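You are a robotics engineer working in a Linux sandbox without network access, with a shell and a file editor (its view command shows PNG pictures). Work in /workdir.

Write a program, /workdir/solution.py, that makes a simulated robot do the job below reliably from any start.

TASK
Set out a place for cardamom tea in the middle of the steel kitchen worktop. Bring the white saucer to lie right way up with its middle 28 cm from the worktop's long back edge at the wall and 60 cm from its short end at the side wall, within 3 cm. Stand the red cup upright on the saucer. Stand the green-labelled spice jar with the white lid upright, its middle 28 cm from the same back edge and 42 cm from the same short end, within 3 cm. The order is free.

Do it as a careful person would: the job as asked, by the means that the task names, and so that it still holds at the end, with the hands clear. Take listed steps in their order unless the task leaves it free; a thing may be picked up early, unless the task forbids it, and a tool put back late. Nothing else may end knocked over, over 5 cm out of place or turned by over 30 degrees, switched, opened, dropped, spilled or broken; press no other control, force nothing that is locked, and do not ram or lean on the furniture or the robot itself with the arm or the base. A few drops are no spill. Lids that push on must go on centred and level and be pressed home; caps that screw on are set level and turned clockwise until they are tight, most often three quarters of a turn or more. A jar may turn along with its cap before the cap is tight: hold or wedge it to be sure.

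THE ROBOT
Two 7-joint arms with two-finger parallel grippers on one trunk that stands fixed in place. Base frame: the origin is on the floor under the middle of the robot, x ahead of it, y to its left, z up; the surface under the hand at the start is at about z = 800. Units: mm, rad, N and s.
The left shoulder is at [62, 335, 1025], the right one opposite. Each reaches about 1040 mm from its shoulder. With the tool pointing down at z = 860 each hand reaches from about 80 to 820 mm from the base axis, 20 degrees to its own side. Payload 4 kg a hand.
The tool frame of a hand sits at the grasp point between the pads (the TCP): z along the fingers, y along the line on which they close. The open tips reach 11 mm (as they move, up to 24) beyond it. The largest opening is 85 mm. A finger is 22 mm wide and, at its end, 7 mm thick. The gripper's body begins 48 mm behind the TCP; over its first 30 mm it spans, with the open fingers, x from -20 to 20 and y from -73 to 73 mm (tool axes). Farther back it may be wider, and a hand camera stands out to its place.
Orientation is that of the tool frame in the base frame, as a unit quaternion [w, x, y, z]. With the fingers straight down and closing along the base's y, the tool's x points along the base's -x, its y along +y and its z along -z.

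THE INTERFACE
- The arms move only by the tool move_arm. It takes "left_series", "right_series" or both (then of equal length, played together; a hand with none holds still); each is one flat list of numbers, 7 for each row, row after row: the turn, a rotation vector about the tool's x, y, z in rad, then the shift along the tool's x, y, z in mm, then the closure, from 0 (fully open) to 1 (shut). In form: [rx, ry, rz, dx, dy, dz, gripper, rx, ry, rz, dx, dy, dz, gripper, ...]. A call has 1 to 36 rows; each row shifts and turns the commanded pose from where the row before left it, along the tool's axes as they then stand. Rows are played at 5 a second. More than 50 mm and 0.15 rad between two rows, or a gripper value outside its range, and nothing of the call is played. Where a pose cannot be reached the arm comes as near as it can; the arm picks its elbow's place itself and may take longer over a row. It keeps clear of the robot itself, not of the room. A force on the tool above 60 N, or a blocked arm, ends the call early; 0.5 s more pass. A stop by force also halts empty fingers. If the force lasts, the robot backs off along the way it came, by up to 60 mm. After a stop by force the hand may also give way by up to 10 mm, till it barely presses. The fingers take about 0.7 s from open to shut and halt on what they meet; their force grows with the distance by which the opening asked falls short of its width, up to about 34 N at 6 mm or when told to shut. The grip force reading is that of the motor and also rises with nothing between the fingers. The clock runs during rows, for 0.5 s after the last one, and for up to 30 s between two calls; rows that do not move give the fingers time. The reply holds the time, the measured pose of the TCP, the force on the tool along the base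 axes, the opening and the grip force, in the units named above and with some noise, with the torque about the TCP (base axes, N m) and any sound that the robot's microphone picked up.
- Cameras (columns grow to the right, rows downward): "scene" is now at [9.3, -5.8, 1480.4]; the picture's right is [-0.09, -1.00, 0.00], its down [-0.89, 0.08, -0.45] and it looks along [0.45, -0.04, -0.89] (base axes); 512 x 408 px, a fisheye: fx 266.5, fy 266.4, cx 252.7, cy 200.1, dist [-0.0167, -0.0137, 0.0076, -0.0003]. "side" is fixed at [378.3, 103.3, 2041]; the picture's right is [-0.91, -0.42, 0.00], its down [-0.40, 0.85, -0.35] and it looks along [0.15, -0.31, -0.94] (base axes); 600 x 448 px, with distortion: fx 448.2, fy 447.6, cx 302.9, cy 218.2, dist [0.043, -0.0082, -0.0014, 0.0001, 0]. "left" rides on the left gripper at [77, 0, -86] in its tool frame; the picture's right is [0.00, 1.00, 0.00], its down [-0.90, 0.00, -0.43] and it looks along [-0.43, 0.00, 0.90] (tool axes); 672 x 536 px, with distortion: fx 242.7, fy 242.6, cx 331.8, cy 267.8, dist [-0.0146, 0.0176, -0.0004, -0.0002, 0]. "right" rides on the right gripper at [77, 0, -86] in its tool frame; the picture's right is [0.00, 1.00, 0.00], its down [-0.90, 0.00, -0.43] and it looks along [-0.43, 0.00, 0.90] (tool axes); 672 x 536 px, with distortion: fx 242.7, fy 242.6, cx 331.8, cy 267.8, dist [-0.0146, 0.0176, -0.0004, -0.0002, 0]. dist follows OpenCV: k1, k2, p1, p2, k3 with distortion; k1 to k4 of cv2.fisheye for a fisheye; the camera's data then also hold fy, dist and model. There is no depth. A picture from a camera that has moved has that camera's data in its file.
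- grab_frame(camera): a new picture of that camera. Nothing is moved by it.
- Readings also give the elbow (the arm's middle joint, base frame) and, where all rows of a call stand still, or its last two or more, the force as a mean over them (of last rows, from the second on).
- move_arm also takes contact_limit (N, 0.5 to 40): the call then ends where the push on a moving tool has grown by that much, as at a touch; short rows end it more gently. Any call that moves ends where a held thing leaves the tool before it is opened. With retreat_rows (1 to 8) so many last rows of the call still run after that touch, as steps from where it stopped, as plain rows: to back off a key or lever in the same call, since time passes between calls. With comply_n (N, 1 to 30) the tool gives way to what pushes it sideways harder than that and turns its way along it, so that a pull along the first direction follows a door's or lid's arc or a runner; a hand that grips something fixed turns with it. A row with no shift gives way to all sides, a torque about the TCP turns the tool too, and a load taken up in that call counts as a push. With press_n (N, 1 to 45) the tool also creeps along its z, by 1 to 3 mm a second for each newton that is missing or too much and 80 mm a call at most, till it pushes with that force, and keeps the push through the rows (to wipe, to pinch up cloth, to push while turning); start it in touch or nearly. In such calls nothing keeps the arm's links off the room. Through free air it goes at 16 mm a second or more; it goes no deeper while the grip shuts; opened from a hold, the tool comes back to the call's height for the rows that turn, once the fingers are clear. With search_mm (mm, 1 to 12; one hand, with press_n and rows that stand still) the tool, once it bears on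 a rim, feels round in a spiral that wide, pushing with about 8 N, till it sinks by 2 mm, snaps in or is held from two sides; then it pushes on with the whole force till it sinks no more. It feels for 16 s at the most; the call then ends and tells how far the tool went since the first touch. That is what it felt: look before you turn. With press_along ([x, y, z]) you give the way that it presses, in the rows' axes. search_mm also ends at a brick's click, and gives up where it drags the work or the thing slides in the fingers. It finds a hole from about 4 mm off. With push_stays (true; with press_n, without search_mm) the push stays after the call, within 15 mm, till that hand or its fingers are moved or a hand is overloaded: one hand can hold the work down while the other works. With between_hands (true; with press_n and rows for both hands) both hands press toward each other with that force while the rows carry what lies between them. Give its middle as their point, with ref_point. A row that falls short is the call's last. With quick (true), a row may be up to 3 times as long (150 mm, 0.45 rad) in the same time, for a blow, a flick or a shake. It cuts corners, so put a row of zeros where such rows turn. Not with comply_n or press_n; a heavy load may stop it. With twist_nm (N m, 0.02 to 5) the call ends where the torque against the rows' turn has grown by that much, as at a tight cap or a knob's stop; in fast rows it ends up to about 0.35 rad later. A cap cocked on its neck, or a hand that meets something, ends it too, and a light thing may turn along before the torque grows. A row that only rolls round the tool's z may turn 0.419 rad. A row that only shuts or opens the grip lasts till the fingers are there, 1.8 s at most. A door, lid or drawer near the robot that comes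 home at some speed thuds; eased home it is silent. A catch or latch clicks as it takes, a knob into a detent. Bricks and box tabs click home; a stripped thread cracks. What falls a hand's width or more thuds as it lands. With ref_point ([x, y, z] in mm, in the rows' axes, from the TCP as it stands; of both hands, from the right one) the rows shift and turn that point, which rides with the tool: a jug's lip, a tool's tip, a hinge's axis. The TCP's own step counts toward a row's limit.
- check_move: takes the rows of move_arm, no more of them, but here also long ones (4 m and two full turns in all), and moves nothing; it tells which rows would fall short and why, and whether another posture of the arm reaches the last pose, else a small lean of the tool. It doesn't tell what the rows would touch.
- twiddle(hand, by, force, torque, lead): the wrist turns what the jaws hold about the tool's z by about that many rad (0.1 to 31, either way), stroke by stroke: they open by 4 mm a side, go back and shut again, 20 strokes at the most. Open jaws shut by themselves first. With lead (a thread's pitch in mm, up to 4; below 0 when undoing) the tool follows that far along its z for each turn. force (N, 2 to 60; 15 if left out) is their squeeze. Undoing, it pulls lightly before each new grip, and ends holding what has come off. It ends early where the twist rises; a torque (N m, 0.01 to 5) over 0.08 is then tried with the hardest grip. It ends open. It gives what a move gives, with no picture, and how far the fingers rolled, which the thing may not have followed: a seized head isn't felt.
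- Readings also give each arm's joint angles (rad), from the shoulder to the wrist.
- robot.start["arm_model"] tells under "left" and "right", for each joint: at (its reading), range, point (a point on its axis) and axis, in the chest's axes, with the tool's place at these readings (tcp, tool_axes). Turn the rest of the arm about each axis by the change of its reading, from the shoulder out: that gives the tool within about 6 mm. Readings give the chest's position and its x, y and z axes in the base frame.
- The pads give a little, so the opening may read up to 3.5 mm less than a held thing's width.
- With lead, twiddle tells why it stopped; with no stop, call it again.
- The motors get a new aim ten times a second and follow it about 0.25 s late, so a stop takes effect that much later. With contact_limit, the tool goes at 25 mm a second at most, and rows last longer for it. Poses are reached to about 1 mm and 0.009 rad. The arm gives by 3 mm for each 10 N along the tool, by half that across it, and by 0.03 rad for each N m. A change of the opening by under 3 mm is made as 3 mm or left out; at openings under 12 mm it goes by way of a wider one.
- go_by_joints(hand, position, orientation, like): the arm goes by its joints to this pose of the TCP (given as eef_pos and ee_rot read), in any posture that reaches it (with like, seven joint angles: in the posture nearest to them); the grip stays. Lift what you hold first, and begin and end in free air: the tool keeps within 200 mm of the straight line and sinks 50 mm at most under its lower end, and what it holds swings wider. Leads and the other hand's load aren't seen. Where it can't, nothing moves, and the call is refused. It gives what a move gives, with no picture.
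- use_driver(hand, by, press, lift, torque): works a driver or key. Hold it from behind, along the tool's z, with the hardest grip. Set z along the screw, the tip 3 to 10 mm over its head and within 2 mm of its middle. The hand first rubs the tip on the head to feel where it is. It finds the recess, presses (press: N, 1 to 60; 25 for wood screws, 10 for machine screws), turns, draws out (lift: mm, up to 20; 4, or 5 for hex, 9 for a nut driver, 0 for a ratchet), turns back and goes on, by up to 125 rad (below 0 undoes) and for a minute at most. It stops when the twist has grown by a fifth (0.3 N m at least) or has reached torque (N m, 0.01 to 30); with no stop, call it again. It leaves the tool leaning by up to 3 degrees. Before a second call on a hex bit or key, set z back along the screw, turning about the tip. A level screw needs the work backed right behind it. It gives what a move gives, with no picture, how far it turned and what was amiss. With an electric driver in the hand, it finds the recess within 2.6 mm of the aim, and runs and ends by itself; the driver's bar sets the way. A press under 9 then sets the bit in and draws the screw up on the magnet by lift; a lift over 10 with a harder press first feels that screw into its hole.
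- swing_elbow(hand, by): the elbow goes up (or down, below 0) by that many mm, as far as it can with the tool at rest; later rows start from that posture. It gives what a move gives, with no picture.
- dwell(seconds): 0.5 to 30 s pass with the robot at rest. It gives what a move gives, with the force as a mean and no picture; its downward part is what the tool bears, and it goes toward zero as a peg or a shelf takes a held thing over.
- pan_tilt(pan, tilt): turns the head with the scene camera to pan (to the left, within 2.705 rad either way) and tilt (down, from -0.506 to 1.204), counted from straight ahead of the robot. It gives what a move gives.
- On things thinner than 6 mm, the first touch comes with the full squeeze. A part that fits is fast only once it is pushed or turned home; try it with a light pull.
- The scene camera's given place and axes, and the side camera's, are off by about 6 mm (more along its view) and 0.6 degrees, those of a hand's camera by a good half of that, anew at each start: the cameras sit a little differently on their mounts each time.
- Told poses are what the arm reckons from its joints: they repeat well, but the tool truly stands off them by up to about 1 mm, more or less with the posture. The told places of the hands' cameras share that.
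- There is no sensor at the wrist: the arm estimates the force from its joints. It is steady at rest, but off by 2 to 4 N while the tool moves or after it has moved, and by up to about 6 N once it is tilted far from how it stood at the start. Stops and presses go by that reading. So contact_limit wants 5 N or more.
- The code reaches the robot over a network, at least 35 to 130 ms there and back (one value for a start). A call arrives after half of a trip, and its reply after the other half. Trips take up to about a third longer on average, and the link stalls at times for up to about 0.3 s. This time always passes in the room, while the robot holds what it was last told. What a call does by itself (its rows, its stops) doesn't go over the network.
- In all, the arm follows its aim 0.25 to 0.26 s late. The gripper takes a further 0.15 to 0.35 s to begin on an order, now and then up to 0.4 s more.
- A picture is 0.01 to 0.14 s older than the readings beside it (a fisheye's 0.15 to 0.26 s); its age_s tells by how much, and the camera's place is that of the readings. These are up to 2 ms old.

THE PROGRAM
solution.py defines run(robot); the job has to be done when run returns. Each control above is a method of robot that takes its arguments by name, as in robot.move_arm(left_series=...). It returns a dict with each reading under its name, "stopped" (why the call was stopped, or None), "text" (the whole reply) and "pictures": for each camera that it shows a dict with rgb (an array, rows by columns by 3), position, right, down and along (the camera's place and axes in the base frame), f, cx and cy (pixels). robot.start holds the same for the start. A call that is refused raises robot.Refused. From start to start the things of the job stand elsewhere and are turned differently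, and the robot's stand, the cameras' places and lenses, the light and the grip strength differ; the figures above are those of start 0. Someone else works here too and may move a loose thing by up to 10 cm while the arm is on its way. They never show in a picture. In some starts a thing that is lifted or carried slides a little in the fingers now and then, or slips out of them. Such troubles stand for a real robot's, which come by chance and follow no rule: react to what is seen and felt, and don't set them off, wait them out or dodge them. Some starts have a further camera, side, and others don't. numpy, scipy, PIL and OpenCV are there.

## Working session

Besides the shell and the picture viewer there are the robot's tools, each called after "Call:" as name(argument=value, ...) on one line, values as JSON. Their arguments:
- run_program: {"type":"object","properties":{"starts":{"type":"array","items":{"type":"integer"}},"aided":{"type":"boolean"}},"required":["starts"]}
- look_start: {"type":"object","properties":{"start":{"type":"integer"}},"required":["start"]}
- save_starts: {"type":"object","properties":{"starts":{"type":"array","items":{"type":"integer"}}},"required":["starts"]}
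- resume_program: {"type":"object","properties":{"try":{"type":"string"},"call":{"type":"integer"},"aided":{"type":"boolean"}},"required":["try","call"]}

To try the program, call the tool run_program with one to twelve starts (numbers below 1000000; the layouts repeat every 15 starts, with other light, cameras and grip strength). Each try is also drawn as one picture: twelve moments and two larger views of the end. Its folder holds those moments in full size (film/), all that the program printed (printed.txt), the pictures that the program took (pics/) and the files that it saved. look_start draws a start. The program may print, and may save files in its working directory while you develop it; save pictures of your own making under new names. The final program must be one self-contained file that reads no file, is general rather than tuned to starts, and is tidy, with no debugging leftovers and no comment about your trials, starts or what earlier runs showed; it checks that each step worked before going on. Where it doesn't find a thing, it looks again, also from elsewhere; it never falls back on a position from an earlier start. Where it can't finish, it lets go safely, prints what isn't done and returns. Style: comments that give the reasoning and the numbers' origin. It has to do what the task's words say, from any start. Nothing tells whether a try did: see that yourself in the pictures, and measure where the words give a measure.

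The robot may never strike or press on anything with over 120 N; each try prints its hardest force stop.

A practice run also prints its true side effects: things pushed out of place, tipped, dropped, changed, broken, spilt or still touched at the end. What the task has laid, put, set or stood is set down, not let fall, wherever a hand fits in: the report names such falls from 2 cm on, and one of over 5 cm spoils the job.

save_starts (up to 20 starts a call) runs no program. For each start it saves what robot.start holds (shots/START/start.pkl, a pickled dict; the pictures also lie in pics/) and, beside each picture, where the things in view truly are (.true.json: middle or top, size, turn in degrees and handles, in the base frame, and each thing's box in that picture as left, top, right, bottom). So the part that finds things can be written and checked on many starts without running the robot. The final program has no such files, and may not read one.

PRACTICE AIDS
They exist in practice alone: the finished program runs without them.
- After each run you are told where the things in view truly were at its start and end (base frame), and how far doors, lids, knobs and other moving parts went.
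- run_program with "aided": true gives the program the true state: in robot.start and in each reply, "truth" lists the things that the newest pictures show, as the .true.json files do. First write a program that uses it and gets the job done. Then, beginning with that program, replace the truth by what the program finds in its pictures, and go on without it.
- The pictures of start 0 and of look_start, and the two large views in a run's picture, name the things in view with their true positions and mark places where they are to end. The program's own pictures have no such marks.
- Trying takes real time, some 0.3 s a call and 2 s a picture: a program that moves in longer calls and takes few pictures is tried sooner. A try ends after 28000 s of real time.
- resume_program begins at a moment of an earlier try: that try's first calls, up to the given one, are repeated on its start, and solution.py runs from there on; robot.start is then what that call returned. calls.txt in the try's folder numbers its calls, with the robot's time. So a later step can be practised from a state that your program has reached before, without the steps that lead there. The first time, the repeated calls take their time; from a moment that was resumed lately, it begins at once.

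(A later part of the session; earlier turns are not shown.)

Call:
run_program(starts=[129,130,131,132,133,134,135,136,137,138,139,140])

```text
start 129: the program ran to its end; ended at 162 s after 85 calls; force stops 0; side effects: none; picture: runs/016_start129/film.png
truly, at the start (base frame, mm): saucer middle [527.0, -35.0, 808.0], turned -5.0 degrees; kitchen counter top [730.0, -300.0, 800.0], turned -90.0 degrees; cup middle [712.0, -575.0, 845.0], turned -6.0 degrees; cardamom jar middle [540.0, -784.0, 845.0], turned 158.0 degrees
truly, at the end (base frame, mm): saucer middle [723.0, -252.0, 808.0], turned -16.0 degrees; kitchen counter top [730.0, -300.0, 800.0], turned -90.0 degrees; cup middle [723.0, -252.0, 849.0], turned 40.0 degrees; cardamom jar middle [724.0, -431.0, 845.0], turned 173.0 degrees; hand soap bottle middle [920.0, -346.0, 885.0], turned -90.0 degrees
truly, parts that move: left pantry door turns from 0 (shut) to 105 (open) degrees: 0 at the start, 0 to 0 on the way, 0 at the end

start 130: the program ran to its end; ended at 158 s after 77 calls; force stops 0; side effects: none; picture: runs/016_start130/film.png
truly, at the start (base frame, mm): saucer middle [646.0, 184.0, 808.0], turned 154.0 degrees; kitchen counter top [870.0, 163.0, 800.0], turned -45.0 degrees; cup middle [901.0, 17.0, 845.0], turned 148.0 degrees; cardamom jar middle [933.0, -92.0, 845.0], turned -143.0 degrees; dish cloth middle [482.0, 446.0, 1373.0], its own corners [[395.0, 509.0, 1374.0], [545.0, 366.0, 1397.0], [564.0, 370.0, 1276.0], [412.0, 527.0, 1276.0]], 18% lying open; intercom handset middle [663.0, 677.0, 1120.0], turned -45.0 degrees
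truly, at the end (base frame, mm): saucer middle [829.0, 197.0, 808.0], turned 154.0 degrees; kitchen counter top [870.0, 163.0, 800.0], turned -45.0 degrees; cup middle [827.0, 199.0, 849.0], turned 163.0 degrees; cardamom jar middle [948.0, 67.0, 845.0], turned -138.0 degrees; hand soap bottle middle [1038.0, 263.0, 885.0], turned -45.0 degrees
truly, parts that move: left tall wall cupboard door turns from 0 (shut) to 105 (open) degrees: 0 at the start, 0 to 0 on the way, 0 at the end; left pantry door turns from 0 (shut) to 105 (open) degrees: 0 at the start, 0 to 0 on the way, 0 at the end; right tall wall cupboard door turns from 0 (shut) to 105 (open) degrees: 0 at the start, 0 to 0 on the way, 0 at the end; right pantry door turns from 0 (shut) to 105 (open) degrees: 0 at the start, 0 to 0 on the way, 0 at the end
Planning again: the jar slipped

start 131: the program ran to its end; ended at 146 s after 74 calls; force stops 0; side effects: none; picture: runs/016_start131/film.png
truly, at the start (base frame, mm): saucer middle [631.0, -184.0, 808.0], turned 107.0 degrees; kitchen counter top [780.0, -550.0, 800.0], turned -90.0 degrees; cup middle [626.0, -412.0, 845.0], turned 93.0 degrees; cardamom jar middle [657.0, -688.0, 845.0], turned 65.0 degrees
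truly, at the end (base frame, mm): saucer middle [765.0, -499.0, 808.0], turned 92.0 degrees; kitchen counter top [780.0, -550.0, 800.0], turned -90.0 degrees; cup middle [766.0, -499.0, 849.0], turned 79.0 degrees; cardamom jar middle [768.0, -680.0, 845.0], turned 65.0 degrees; cup middle [755.0, 280.0, 1426.0], turned -90.0 degrees; tea glass middle [670.0, 600.0, 843.0], turned -90.0 degrees; cup middle [760.0, 190.0, 1429.0], turned -90.0 degrees; dish cloth middle [707.0, -76.0, 1373.0], its own corners [[690.0, 30.0, 1374.0], [695.0, -177.0, 1397.0], [711.0, -188.0, 1276.0], [714.0, 31.0, 1276.0]], 18% lying open; cup middle [755.0, 105.0, 1423.0], turned -90.0 degrees
truly, parts that move: left pantry door turns from 0 (shut) to 105 (open) degrees: 0 at the start, 0 to 0 on the way, 0 at the end

start 132: the program ran to its end; ended at 160 s after 79 calls; force stops 0; side effects: none; picture: runs/016_start132/film.png
truly, at the start (base frame, mm): saucer middle [591.0, 311.0, 808.0], turned -135.0 degrees; kitchen counter top [870.0, 163.0, 800.0], turned -45.0 degrees; cup middle [710.0, 144.0, 845.0], turned -167.0 degrees; cardamom jar middle [998.0, 7.0, 845.0], turned -95.0 degrees; dish cloth middle [483.0, 446.0, 1373.0], its own corners [[396.0, 509.0, 1374.0], [546.0, 366.0, 1397.0], [565.0, 370.0, 1276.0], [412.0, 526.0, 1276.0]], 18% lying open; cup middle [389.0, 608.0, 1423.0], turned -45.0 degrees; intercom handset middle [663.0, 677.0, 1120.0], turned -45.0 degrees; cup middle [332.0, 672.0, 1429.0], turned -45.0 degrees
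truly, at the end (base frame, mm): saucer middle [827.0, 194.0, 808.0], turned -162.0 degrees; kitchen counter top [870.0, 163.0, 800.0], turned -45.0 degrees; cup middle [829.0, 194.0, 849.0], turned -153.0 degrees; cardamom jar middle [957.0, 66.0, 845.0], turned -95.0 degrees; dish cloth middle [483.0, 446.0, 1373.0], its own corners [[396.0, 509.0, 1374.0], [546.0, 366.0, 1397.0], [565.0, 370.0, 1276.0], [412.0, 526.0, 1276.0]], 18% lying open

start 133: the program ran to its end; ended at 177 s after 94 calls; force stops 0; side effects: none; picture: runs/016_start133/film.png
truly, at the start (base frame, mm): saucer middle [720.0, 66.0, 808.0], turned -95.0 degrees; kitchen counter top [730.0, -300.0, 800.0], turned -90.0 degrees; cup middle [540.0, -296.0, 845.0], turned -24.0 degrees; cardamom jar middle [646.0, -742.0, 845.0], turned 20.0 degrees; tea glass middle [620.0, 850.0, 843.0], turned -90.0 degrees; cup middle [705.0, 530.0, 1426.0], turned -90.0 degrees; cup middle [710.0, 440.0, 1429.0], turned -90.0 degrees; kitchen tap lever middle [897.0, 531.0, 844.0], turned to -0.0 degrees (shut 0.0, open 55.0)
truly, at the end (base frame, mm): saucer middle [714.0, -253.0, 808.0], turned -110.0 degrees; kitchen counter top [730.0, -300.0, 800.0], turned -90.0 degrees; cup middle [714.0, -253.0, 849.0], turned -23.0 degrees; cardamom jar middle [717.0, -434.0, 845.0], turned 33.0 degrees; hand soap bottle middle [857.0, -300.0, 885.0], turned -90.0 degrees; left tall wall cupboard door middle [740.0, -253.0, 1714.0], turned to 0.0 degrees (shut 0.0, open 105.0)
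truly, parts that move: kitchen tap lever turns from 0 (shut) to 55 (open) degrees: -0 at the start, -0 to -0 on the way, -0 at the end; left tall wall cupboard door turns from 0 (shut) to 105 (open) degrees: 0 at the start, 0 to 0 on the way, 0 at the end
Planning again: the jar slipped

start 134: the program ran to its end; ended at 228 s after 119 calls; force stops 0; side effects: none; picture: runs/016_start134/film.png
truly, at the start (base frame, mm): saucer middle [473.0, 417.0, 808.0], turned 152.0 degrees; kitchen counter top [870.0, 163.0, 800.0], turned -45.0 degrees; cup middle [635.0, 239.0, 845.0], turned 153.0 degrees; cardamom jar middle [950.0, -200.0, 845.0], turned -17.0 degrees; dish cloth middle [482.0, 446.0, 1373.0], its own corners [[395.0, 509.0, 1374.0], [545.0, 366.0, 1397.0], [564.0, 370.0, 1276.0], [412.0, 527.0, 1276.0]], 18% lying open; cup middle [389.0, 608.0, 1423.0], turned -45.0 degrees; intercom handset middle [663.0, 677.0, 1120.0], turned -45.0 degrees; cup middle [332.0, 672.0, 1429.0], turned -45.0 degrees
truly, at the end (base frame, mm): saucer middle [831.0, 191.0, 808.0], turned 94.0 degrees; kitchen counter top [870.0, 163.0, 800.0], turned -45.0 degrees; cup middle [831.0, 194.0, 849.0], turned 150.0 degrees; cardamom jar middle [957.0, 66.0, 845.0], turned 12.0 degrees; left tall wall cupboard door middle [843.0, 203.0, 1714.0], turned to 0.0 degrees (shut 0.0, open 105.0); tea glass middle [834.0, 340.0, 1499.0], turned -45.0 degrees; tea glass middle [891.0, 283.0, 1499.0], turned -45.0 degrees; dish cloth middle [482.0, 446.0, 1373.0], its own corners [[395.0, 509.0, 1374.0], [545.0, 366.0, 1397.0], [564.0, 370.0, 1276.0], [412.0, 527.0, 1276.0]], 18% lying open; hand soap bottle middle [909.0, 392.0, 885.0], turned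 -45.0 degrees
truly, parts that move: right pantry door turns from 0 (shut) to 105 (open) degrees: 0 at the start, 0 to 0 on the way, 0 at the end; right tall wall cupboard door turns from 0 (shut) to 105 (open) degrees: 0 at the start, 0 to 0 on the way, 0 at the end; left tall wall cupboard door turns from 0 (shut) to 105 (open) degrees: 0 at the start, 0 to 0 on the way, 0 at the end
Planning again: the jar slipped
Planning again: the jar slipped

start 135: the program ran to its end; ended at 177 s after 91 calls; force stops 0; side effects: none; picture: runs/016_start135/film.png
truly, at the start (base frame, mm): saucer middle [778.0, 19.0, 808.0], turned -43.0 degrees; kitchen counter top [730.0, -300.0, 800.0], turned -90.0 degrees; cup middle [511.0, -551.0, 845.0], turned -91.0 degrees; cardamom jar middle [722.0, -802.0, 845.0], turned -64.0 degrees; cup middle [705.0, 530.0, 1426.0], turned -90.0 degrees; cup middle [710.0, 440.0, 1429.0], turned -90.0 degrees; kitchen tap lever middle [897.0, 531.0, 844.0], turned to -0.0 degrees (shut 0.0, open 55.0); tea glass middle [620.0, 850.0, 843.0], turned -90.0 degrees; cup middle [705.0, 355.0, 1423.0], turned -90.0 degrees
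truly, at the end (base frame, mm): saucer middle [711.0, -251.0, 808.0], turned -58.0 degrees; kitchen counter top [730.0, -300.0, 800.0], turned -90.0 degrees; cup middle [712.0, -252.0, 849.0], turned -90.0 degrees; cardamom jar middle [714.0, -430.0, 845.0], turned -64.0 degrees; cup middle [705.0, 530.0, 1426.0], turned -90.0 degrees; cup middle [710.0, 440.0, 1429.0], turned -90.0 degrees; kitchen tap lever middle [897.0, 531.0, 844.0], turned to -0.0 degrees (shut 0.0, open 55.0); tea glass middle [620.0, 850.0, 843.0], turned -90.0 degrees; cup middle [705.0, 355.0, 1423.0], turned -90.0 degrees
truly, parts that move: kitchen tap lever turns from 0 (shut) to 55 (open) degrees: -0 at the start, -0 to -0 on the way, -0 at the end; right pantry door turns from 0 (shut) to 105 (open) degrees: 0 at the start, 0 to 0 on the way, 0 at the end
Planning again: the cup is not where it was

start 136: the program ran to its end; ended at 151 s after 81 calls; force stops 0; side effects: none; picture: runs/016_start136/film.png
truly, at the start (base frame, mm): saucer middle [605.0, -211.0, 808.0], turned 71.0 degrees; kitchen counter top [730.0, -450.0, 800.0], turned -90.0 degrees; cup middle [528.0, -511.0, 845.0], turned -161.0 degrees; cardamom jar middle [692.0, -828.0, 845.0], turned -144.0 degrees; dish cloth middle [657.0, 24.0, 1373.0], its own corners [[640.0, 130.0, 1374.0], [645.0, -77.0, 1397.0], [661.0, -88.0, 1276.0], [664.0, 131.0, 1276.0]], 18% lying open
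truly, at the end (base frame, mm): saucer middle [720.0, -398.0, 808.0], turned 57.0 degrees; kitchen counter top [730.0, -450.0, 800.0], turned -90.0 degrees; cup middle [720.0, -398.0, 849.0], turned -175.0 degrees; cardamom jar middle [722.0, -579.0, 845.0], turned -123.0 degrees; hand soap bottle middle [920.0, -532.0, 885.0], turned -90.0 degrees
truly, parts that move: left pantry door turns from 0 (shut) to 105 (open) degrees: 0 at the start, 0 to 0 on the way, 0 at the end
Planning again: the jar slipped

start 137: the program ran to its end; ended at 166 s after 86 calls; force stops 0; side effects: none; picture: runs/016_start137/film.png
truly, at the start (base frame, mm): saucer middle [175.0, 655.0, 808.0], turned -104.0 degrees; kitchen counter top [500.0, 780.0, 800.0], turned 0.0 degrees; cup middle [538.0, 648.0, 845.0], turned 9.0 degrees; cardamom jar middle [701.0, 670.0, 845.0], turned -88.0 degrees; hand soap bottle middle [395.0, 970.0, 885.0], turned 0.0 degrees; intercom handset middle [-10.0, 997.0, 1120.0], turned 0.0 degrees; dish cloth middle [26.0, 707.0, 1373.0], its own corners [[-80.0, 690.0, 1374.0], [127.0, 695.0, 1397.0], [138.0, 711.0, 1276.0], [-81.0, 714.0, 1276.0]], 18% lying open
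truly, at the end (base frame, mm): saucer middle [451.0, 777.0, 808.0], turned -165.0 degrees; kitchen counter top [500.0, 780.0, 800.0], turned 0.0 degrees; cup middle [448.0, 777.0, 849.0], turned 10.0 degrees; cardamom jar middle [629.0, 773.0, 845.0], turned -71.0 degrees
truly, parts that move: left pantry door turns from 0 (shut) to 105 (open) degrees: 0 at the start, 0 to 0 on the way, 0 at the end
Planning again: the jar is not where it was

start 138: the program ran to its end; ended at 135 s after 70 calls; force stops 0; side effects: none; picture: runs/016_start138/film.png
truly, at the start (base frame, mm): saucer middle [600.0, -176.0, 808.0], turned 157.0 degrees; kitchen counter top [730.0, -450.0, 800.0], turned -90.0 degrees; cup middle [558.0, -466.0, 845.0], turned 51.0 degrees; cardamom jar middle [635.0, -626.0, 845.0], turned -70.0 degrees; dish cloth middle [657.0, 24.0, 1373.0], its own corners [[640.0, 130.0, 1374.0], [645.0, -77.0, 1397.0], [661.0, -88.0, 1276.0], [664.0, 131.0, 1276.0]], 18% lying open
truly, at the end (base frame, mm): saucer middle [719.0, -401.0, 808.0], turned 143.0 degrees; kitchen counter top [730.0, -450.0, 800.0], turned -90.0 degrees; cup middle [720.0, -400.0, 849.0], turned 51.0 degrees; cardamom jar middle [722.0, -581.0, 845.0], turned -69.0 degrees; hand soap bottle middle [862.0, -450.0, 885.0], turned -90.0 degrees; tea glass middle [620.0, 700.0, 843.0], turned -90.0 degrees
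truly, parts that move: left pantry door turns from 0 (shut) to 105 (open) degrees: 0 at the start, 0 to 0 on the way, 0 at the end

start 139: the program ran to its end; ended at 170 s after 89 calls; force stops 0; side effects: none; picture: runs/016_start139/film.png
truly, at the start (base frame, mm): saucer middle [608.0, -179.0, 808.0], turned 169.0 degrees; kitchen counter top [730.0, -300.0, 800.0], turned -90.0 degrees; cup middle [733.0, -574.0, 845.0], turned -115.0 degrees; cardamom jar middle [534.0, -779.0, 845.0], turned 124.0 degrees; dish cloth middle [657.0, 174.0, 1373.0], its own corners [[640.0, 280.0, 1374.0], [645.0, 73.0, 1397.0], [661.0, 62.0, 1276.0], [664.0, 281.0, 1276.0]], 18% lying open
truly, at the end (base frame, mm): saucer middle [719.0, -249.0, 808.0], turned 169.0 degrees; kitchen counter top [730.0, -300.0, 800.0], turned -90.0 degrees; cup middle [721.0, -247.0, 849.0], turned -115.0 degrees; cardamom jar middle [721.0, -430.0, 845.0], turned 124.0 degrees; saucer middle [860.0, -730.0, 1464.0], turned -90.0 degrees; tea glass middle [830.0, -390.0, 1499.0], turned -90.0 degrees; hand soap bottle middle [920.0, -465.0, 885.0], turned -90.0 degrees; tea glass middle [830.0, -310.0, 1499.0], turned -90.0 degrees
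truly, parts that move: left pantry door turns from 0 (shut) to 105 (open) degrees: 0 at the start, 0 to 0 on the way, 0 at the end

start 140: the program ran to its end; ended at 171 s after 91 calls; force stops 0; side effects: none; picture: runs/016_start140/film.png
truly, at the start (base frame, mm): saucer middle [128.0, 748.0, 808.0], turned 103.0 degrees; kitchen counter top [550.0, 780.0, 800.0], turned 0.0 degrees; cup middle [325.0, 825.0, 845.0], turned 41.0 degrees; cardamom jar middle [603.0, 565.0, 845.0], turned -93.0 degrees; intercom handset middle [40.0, 997.0, 1120.0], turned 0.0 degrees; hand soap bottle middle [360.0, 970.0, 885.0], turned 0.0 degrees; dish cloth middle [49.0, 714.0, 1376.0], its own corners [[-39.0, 683.0, 1385.0], [150.0, 705.0, 1357.0], [65.0, 809.0, 1337.0], [-59.0, 700.0, 1294.0]], 33% lying open; kitchen tap lever middle [-281.0, 947.0, 844.0], turned to -0.0 degrees (shut 0.0, open 55.0)
truly, at the end (base frame, mm): saucer middle [506.0, 776.0, 808.0], turned 50.0 degrees; kitchen counter top [550.0, 780.0, 800.0], turned 0.0 degrees; cup middle [505.0, 776.0, 849.0], turned 13.0 degrees; cardamom jar middle [684.0, 772.0, 845.0], turned -93.0 degrees; tea glass middle [640.0, 880.0, 1499.0], turned 0.0 degrees
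truly, parts that move: kitchen tap lever turns from 0 (shut) to 55 (open) degrees: -0 at the start, -0 to -0 on the way, -0 at the end; left pantry door turns from 0 (shut) to 105 (open) degrees: 0 at the start, 0 to 0 on the way, 0 at the end
Planning again: the cup is not where it was
```

Call:
run_program(starts=[141,142,143])

```text
start 141: the program ran to its end; ended at 151 s after 82 calls; force stops 0; side effects: none; picture: runs/017_start141/film.png
truly, at the start (base frame, mm): saucer middle [590.0, 458.0, 808.0], turned -44.0 degrees; kitchen counter top [870.0, 163.0, 800.0], turned -45.0 degrees; cup middle [752.0, 81.0, 845.0], turned 136.0 degrees; cardamom jar middle [940.0, -180.0, 845.0], turned -19.0 degrees; dish cloth middle [482.0, 446.0, 1373.0], its own corners [[395.0, 509.0, 1374.0], [545.0, 366.0, 1397.0], [564.0, 370.0, 1276.0], [412.0, 527.0, 1276.0]], 18% lying open; intercom handset middle [663.0, 677.0, 1120.0], turned -45.0 degrees; cup middle [389.0, 608.0, 1423.0], turned -45.0 degrees
truly, at the end (base frame, mm): saucer middle [829.0, 194.0, 808.0], turned -100.0 degrees; kitchen counter top [870.0, 163.0, 800.0], turned -45.0 degrees; cup middle [831.0, 196.0, 849.0], turned 151.0 degrees; cardamom jar middle [956.0, 66.0, 845.0], turned -4.0 degrees; hand soap bottle middle [872.0, 429.0, 885.0], turned -45.0 degrees
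truly, parts that move: right pantry door turns from 0 (shut) to 105 (open) degrees: 0 at the start, 0 to 0 on the way, 0 at the end

start 142: the program ran to its end; ended at 128 s after 76 calls; force stops 0; side effects: none; picture: runs/017_start142/film.png
truly, at the start (base frame, mm): saucer middle [724.0, -72.0, 808.0], turned 91.0 degrees; kitchen counter top [730.0, -300.0, 800.0], turned -90.0 degrees; cup middle [670.0, -356.0, 845.0], turned 0.0 degrees; cardamom jar middle [678.0, -805.0, 845.0], turned -1.0 degrees; kitchen tap lever middle [897.0, 531.0, 844.0], turned to -0.0 degrees (shut 0.0, open 55.0); tea glass middle [620.0, 850.0, 843.0], turned -90.0 degrees
truly, at the end (base frame, mm): saucer middle [713.0, -254.0, 808.0], turned 91.0 degrees; kitchen counter top [730.0, -300.0, 800.0], turned -90.0 degrees; cup middle [713.0, -254.0, 849.0], turned 16.0 degrees; cardamom jar middle [716.0, -433.0, 845.0], turned 29.0 degrees; tea glass middle [830.0, -310.0, 1499.0], turned -90.0 degrees; tea glass middle [830.0, -230.0, 1499.0], turned -90.0 degrees; tea glass middle [830.0, -390.0, 1499.0], turned -90.0 degrees; kitchen tap lever middle [897.0, 531.0, 844.0], turned to -0.0 degrees (shut 0.0, open 55.0); tea glass middle [620.0, 850.0, 843.0], turned -90.0 degrees; tea glass middle [830.0, -150.0, 1499.0], turned -90.0 degrees
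truly, parts that move: kitchen tap lever turns from 0 (shut) to 55 (open) degrees: -0 at the start, -0 to -0 on the way, -0 at the end

start 143: the program ran to its end; ended at 162 s after 94 calls; force stops 0; side effects: none; picture: runs/017_start143/film.png
truly, at the start (base frame, mm): saucer middle [607.0, -76.0, 808.0], turned -169.0 degrees; kitchen counter top [730.0, -300.0, 800.0], turned -90.0 degrees; cup middle [712.0, -550.0, 845.0], turned -81.0 degrees; cardamom jar middle [752.0, -744.0, 845.0], turned 109.0 degrees; kitchen tap lever middle [897.0, 531.0, 844.0], turned to -0.0 degrees (shut 0.0, open 55.0); tea glass middle [620.0, 850.0, 843.0], turned -90.0 degrees
truly, at the end (base frame, mm): saucer middle [712.0, -255.0, 808.0], turned 177.0 degrees; kitchen counter top [730.0, -300.0, 800.0], turned -90.0 degrees; cup middle [711.0, -262.0, 849.0], turned -51.0 degrees; cardamom jar middle [715.0, -433.0, 845.0], turned 108.0 degrees; kitchen tap lever middle [897.0, 531.0, 844.0], turned to -0.0 degrees (shut 0.0, open 55.0); tea glass middle [620.0, 850.0, 843.0], turned -90.0 degrees
truly, parts that move: kitchen tap lever turns from 0 (shut) to 55 (open) degrees: -0 at the start, -0 to -0 on the way, -0 at the end; left pantry door turns from 0 (shut) to 105 (open) degrees: 0 at the start, 0 to 0 on the way, 0 at the end
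Planning again: the cup is not where it was
```

View /workdir/runs/016_start134/film.png

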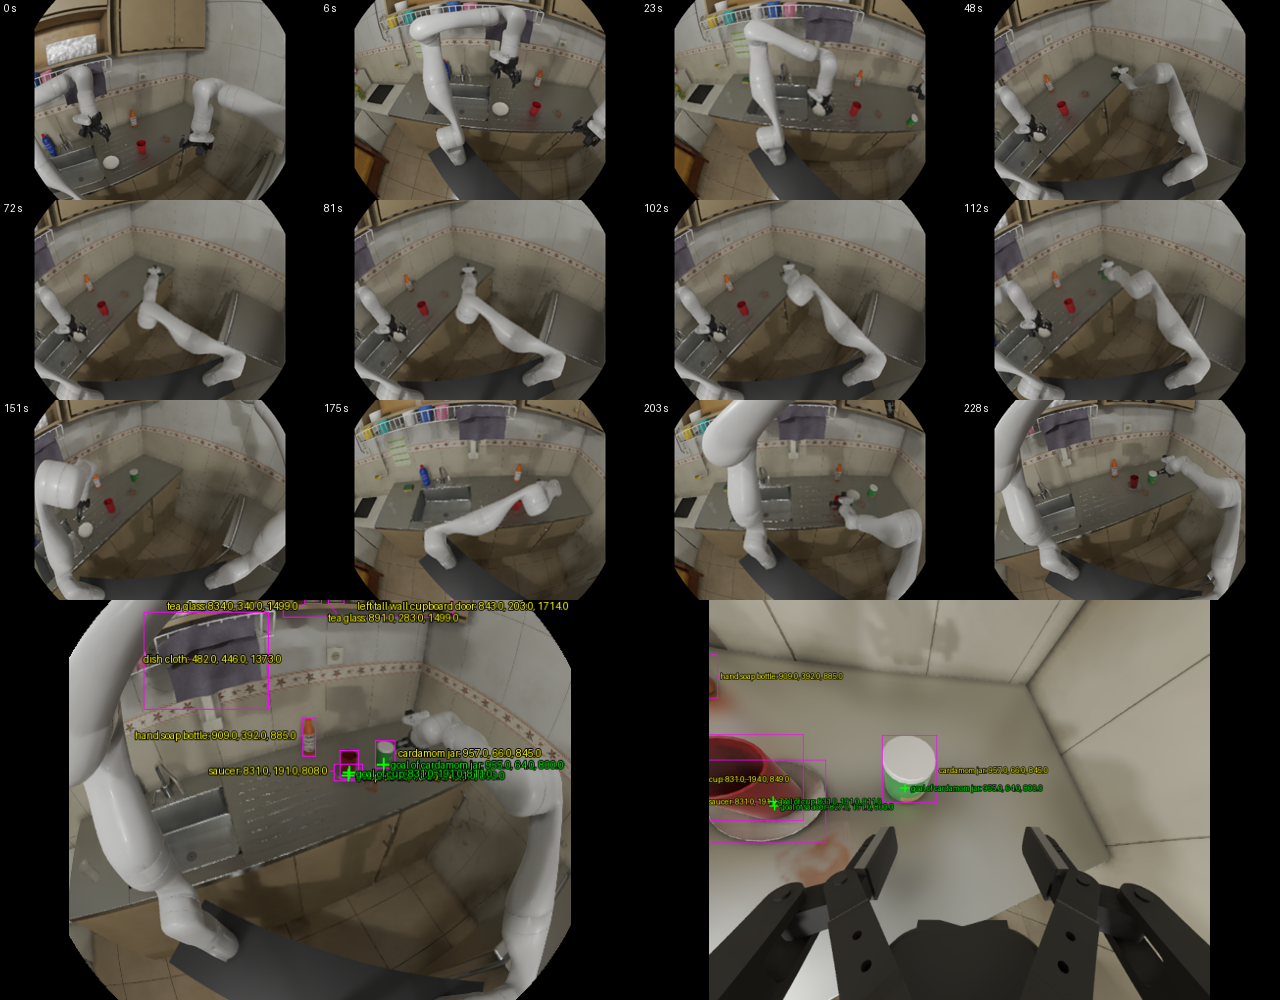

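```bash
cd /workdir && md5sum solution.py && grep -H . runs/01[67]_start*/printed.txt; grep -nE "open\(|truth|imwrite|pickle" solution.py | wc -l
```

```text
5265de5f3f90c5700367b2b749142eaa  solution.py
runs/016_start130/printed.txt:Planning again: the jar slipped
runs/016_start133/printed.txt:Planning again: the jar slipped
runs/016_start134/printed.txt:Planning again: the jar slipped
runs/016_start134/printed.txt:Planning again: the jar slipped
runs/016_start135/printed.txt:Planning again: the cup is not where it was
runs/016_start136/printed.txt:Planning again: the jar slipped
runs/016_start137/printed.txt:Planning again: the jar is not where it was
runs/016_start140/printed.txt:Planning again: the cup is not where it was
runs/017_start143/printed.txt:Planning again: the cup is not where it was
0
```

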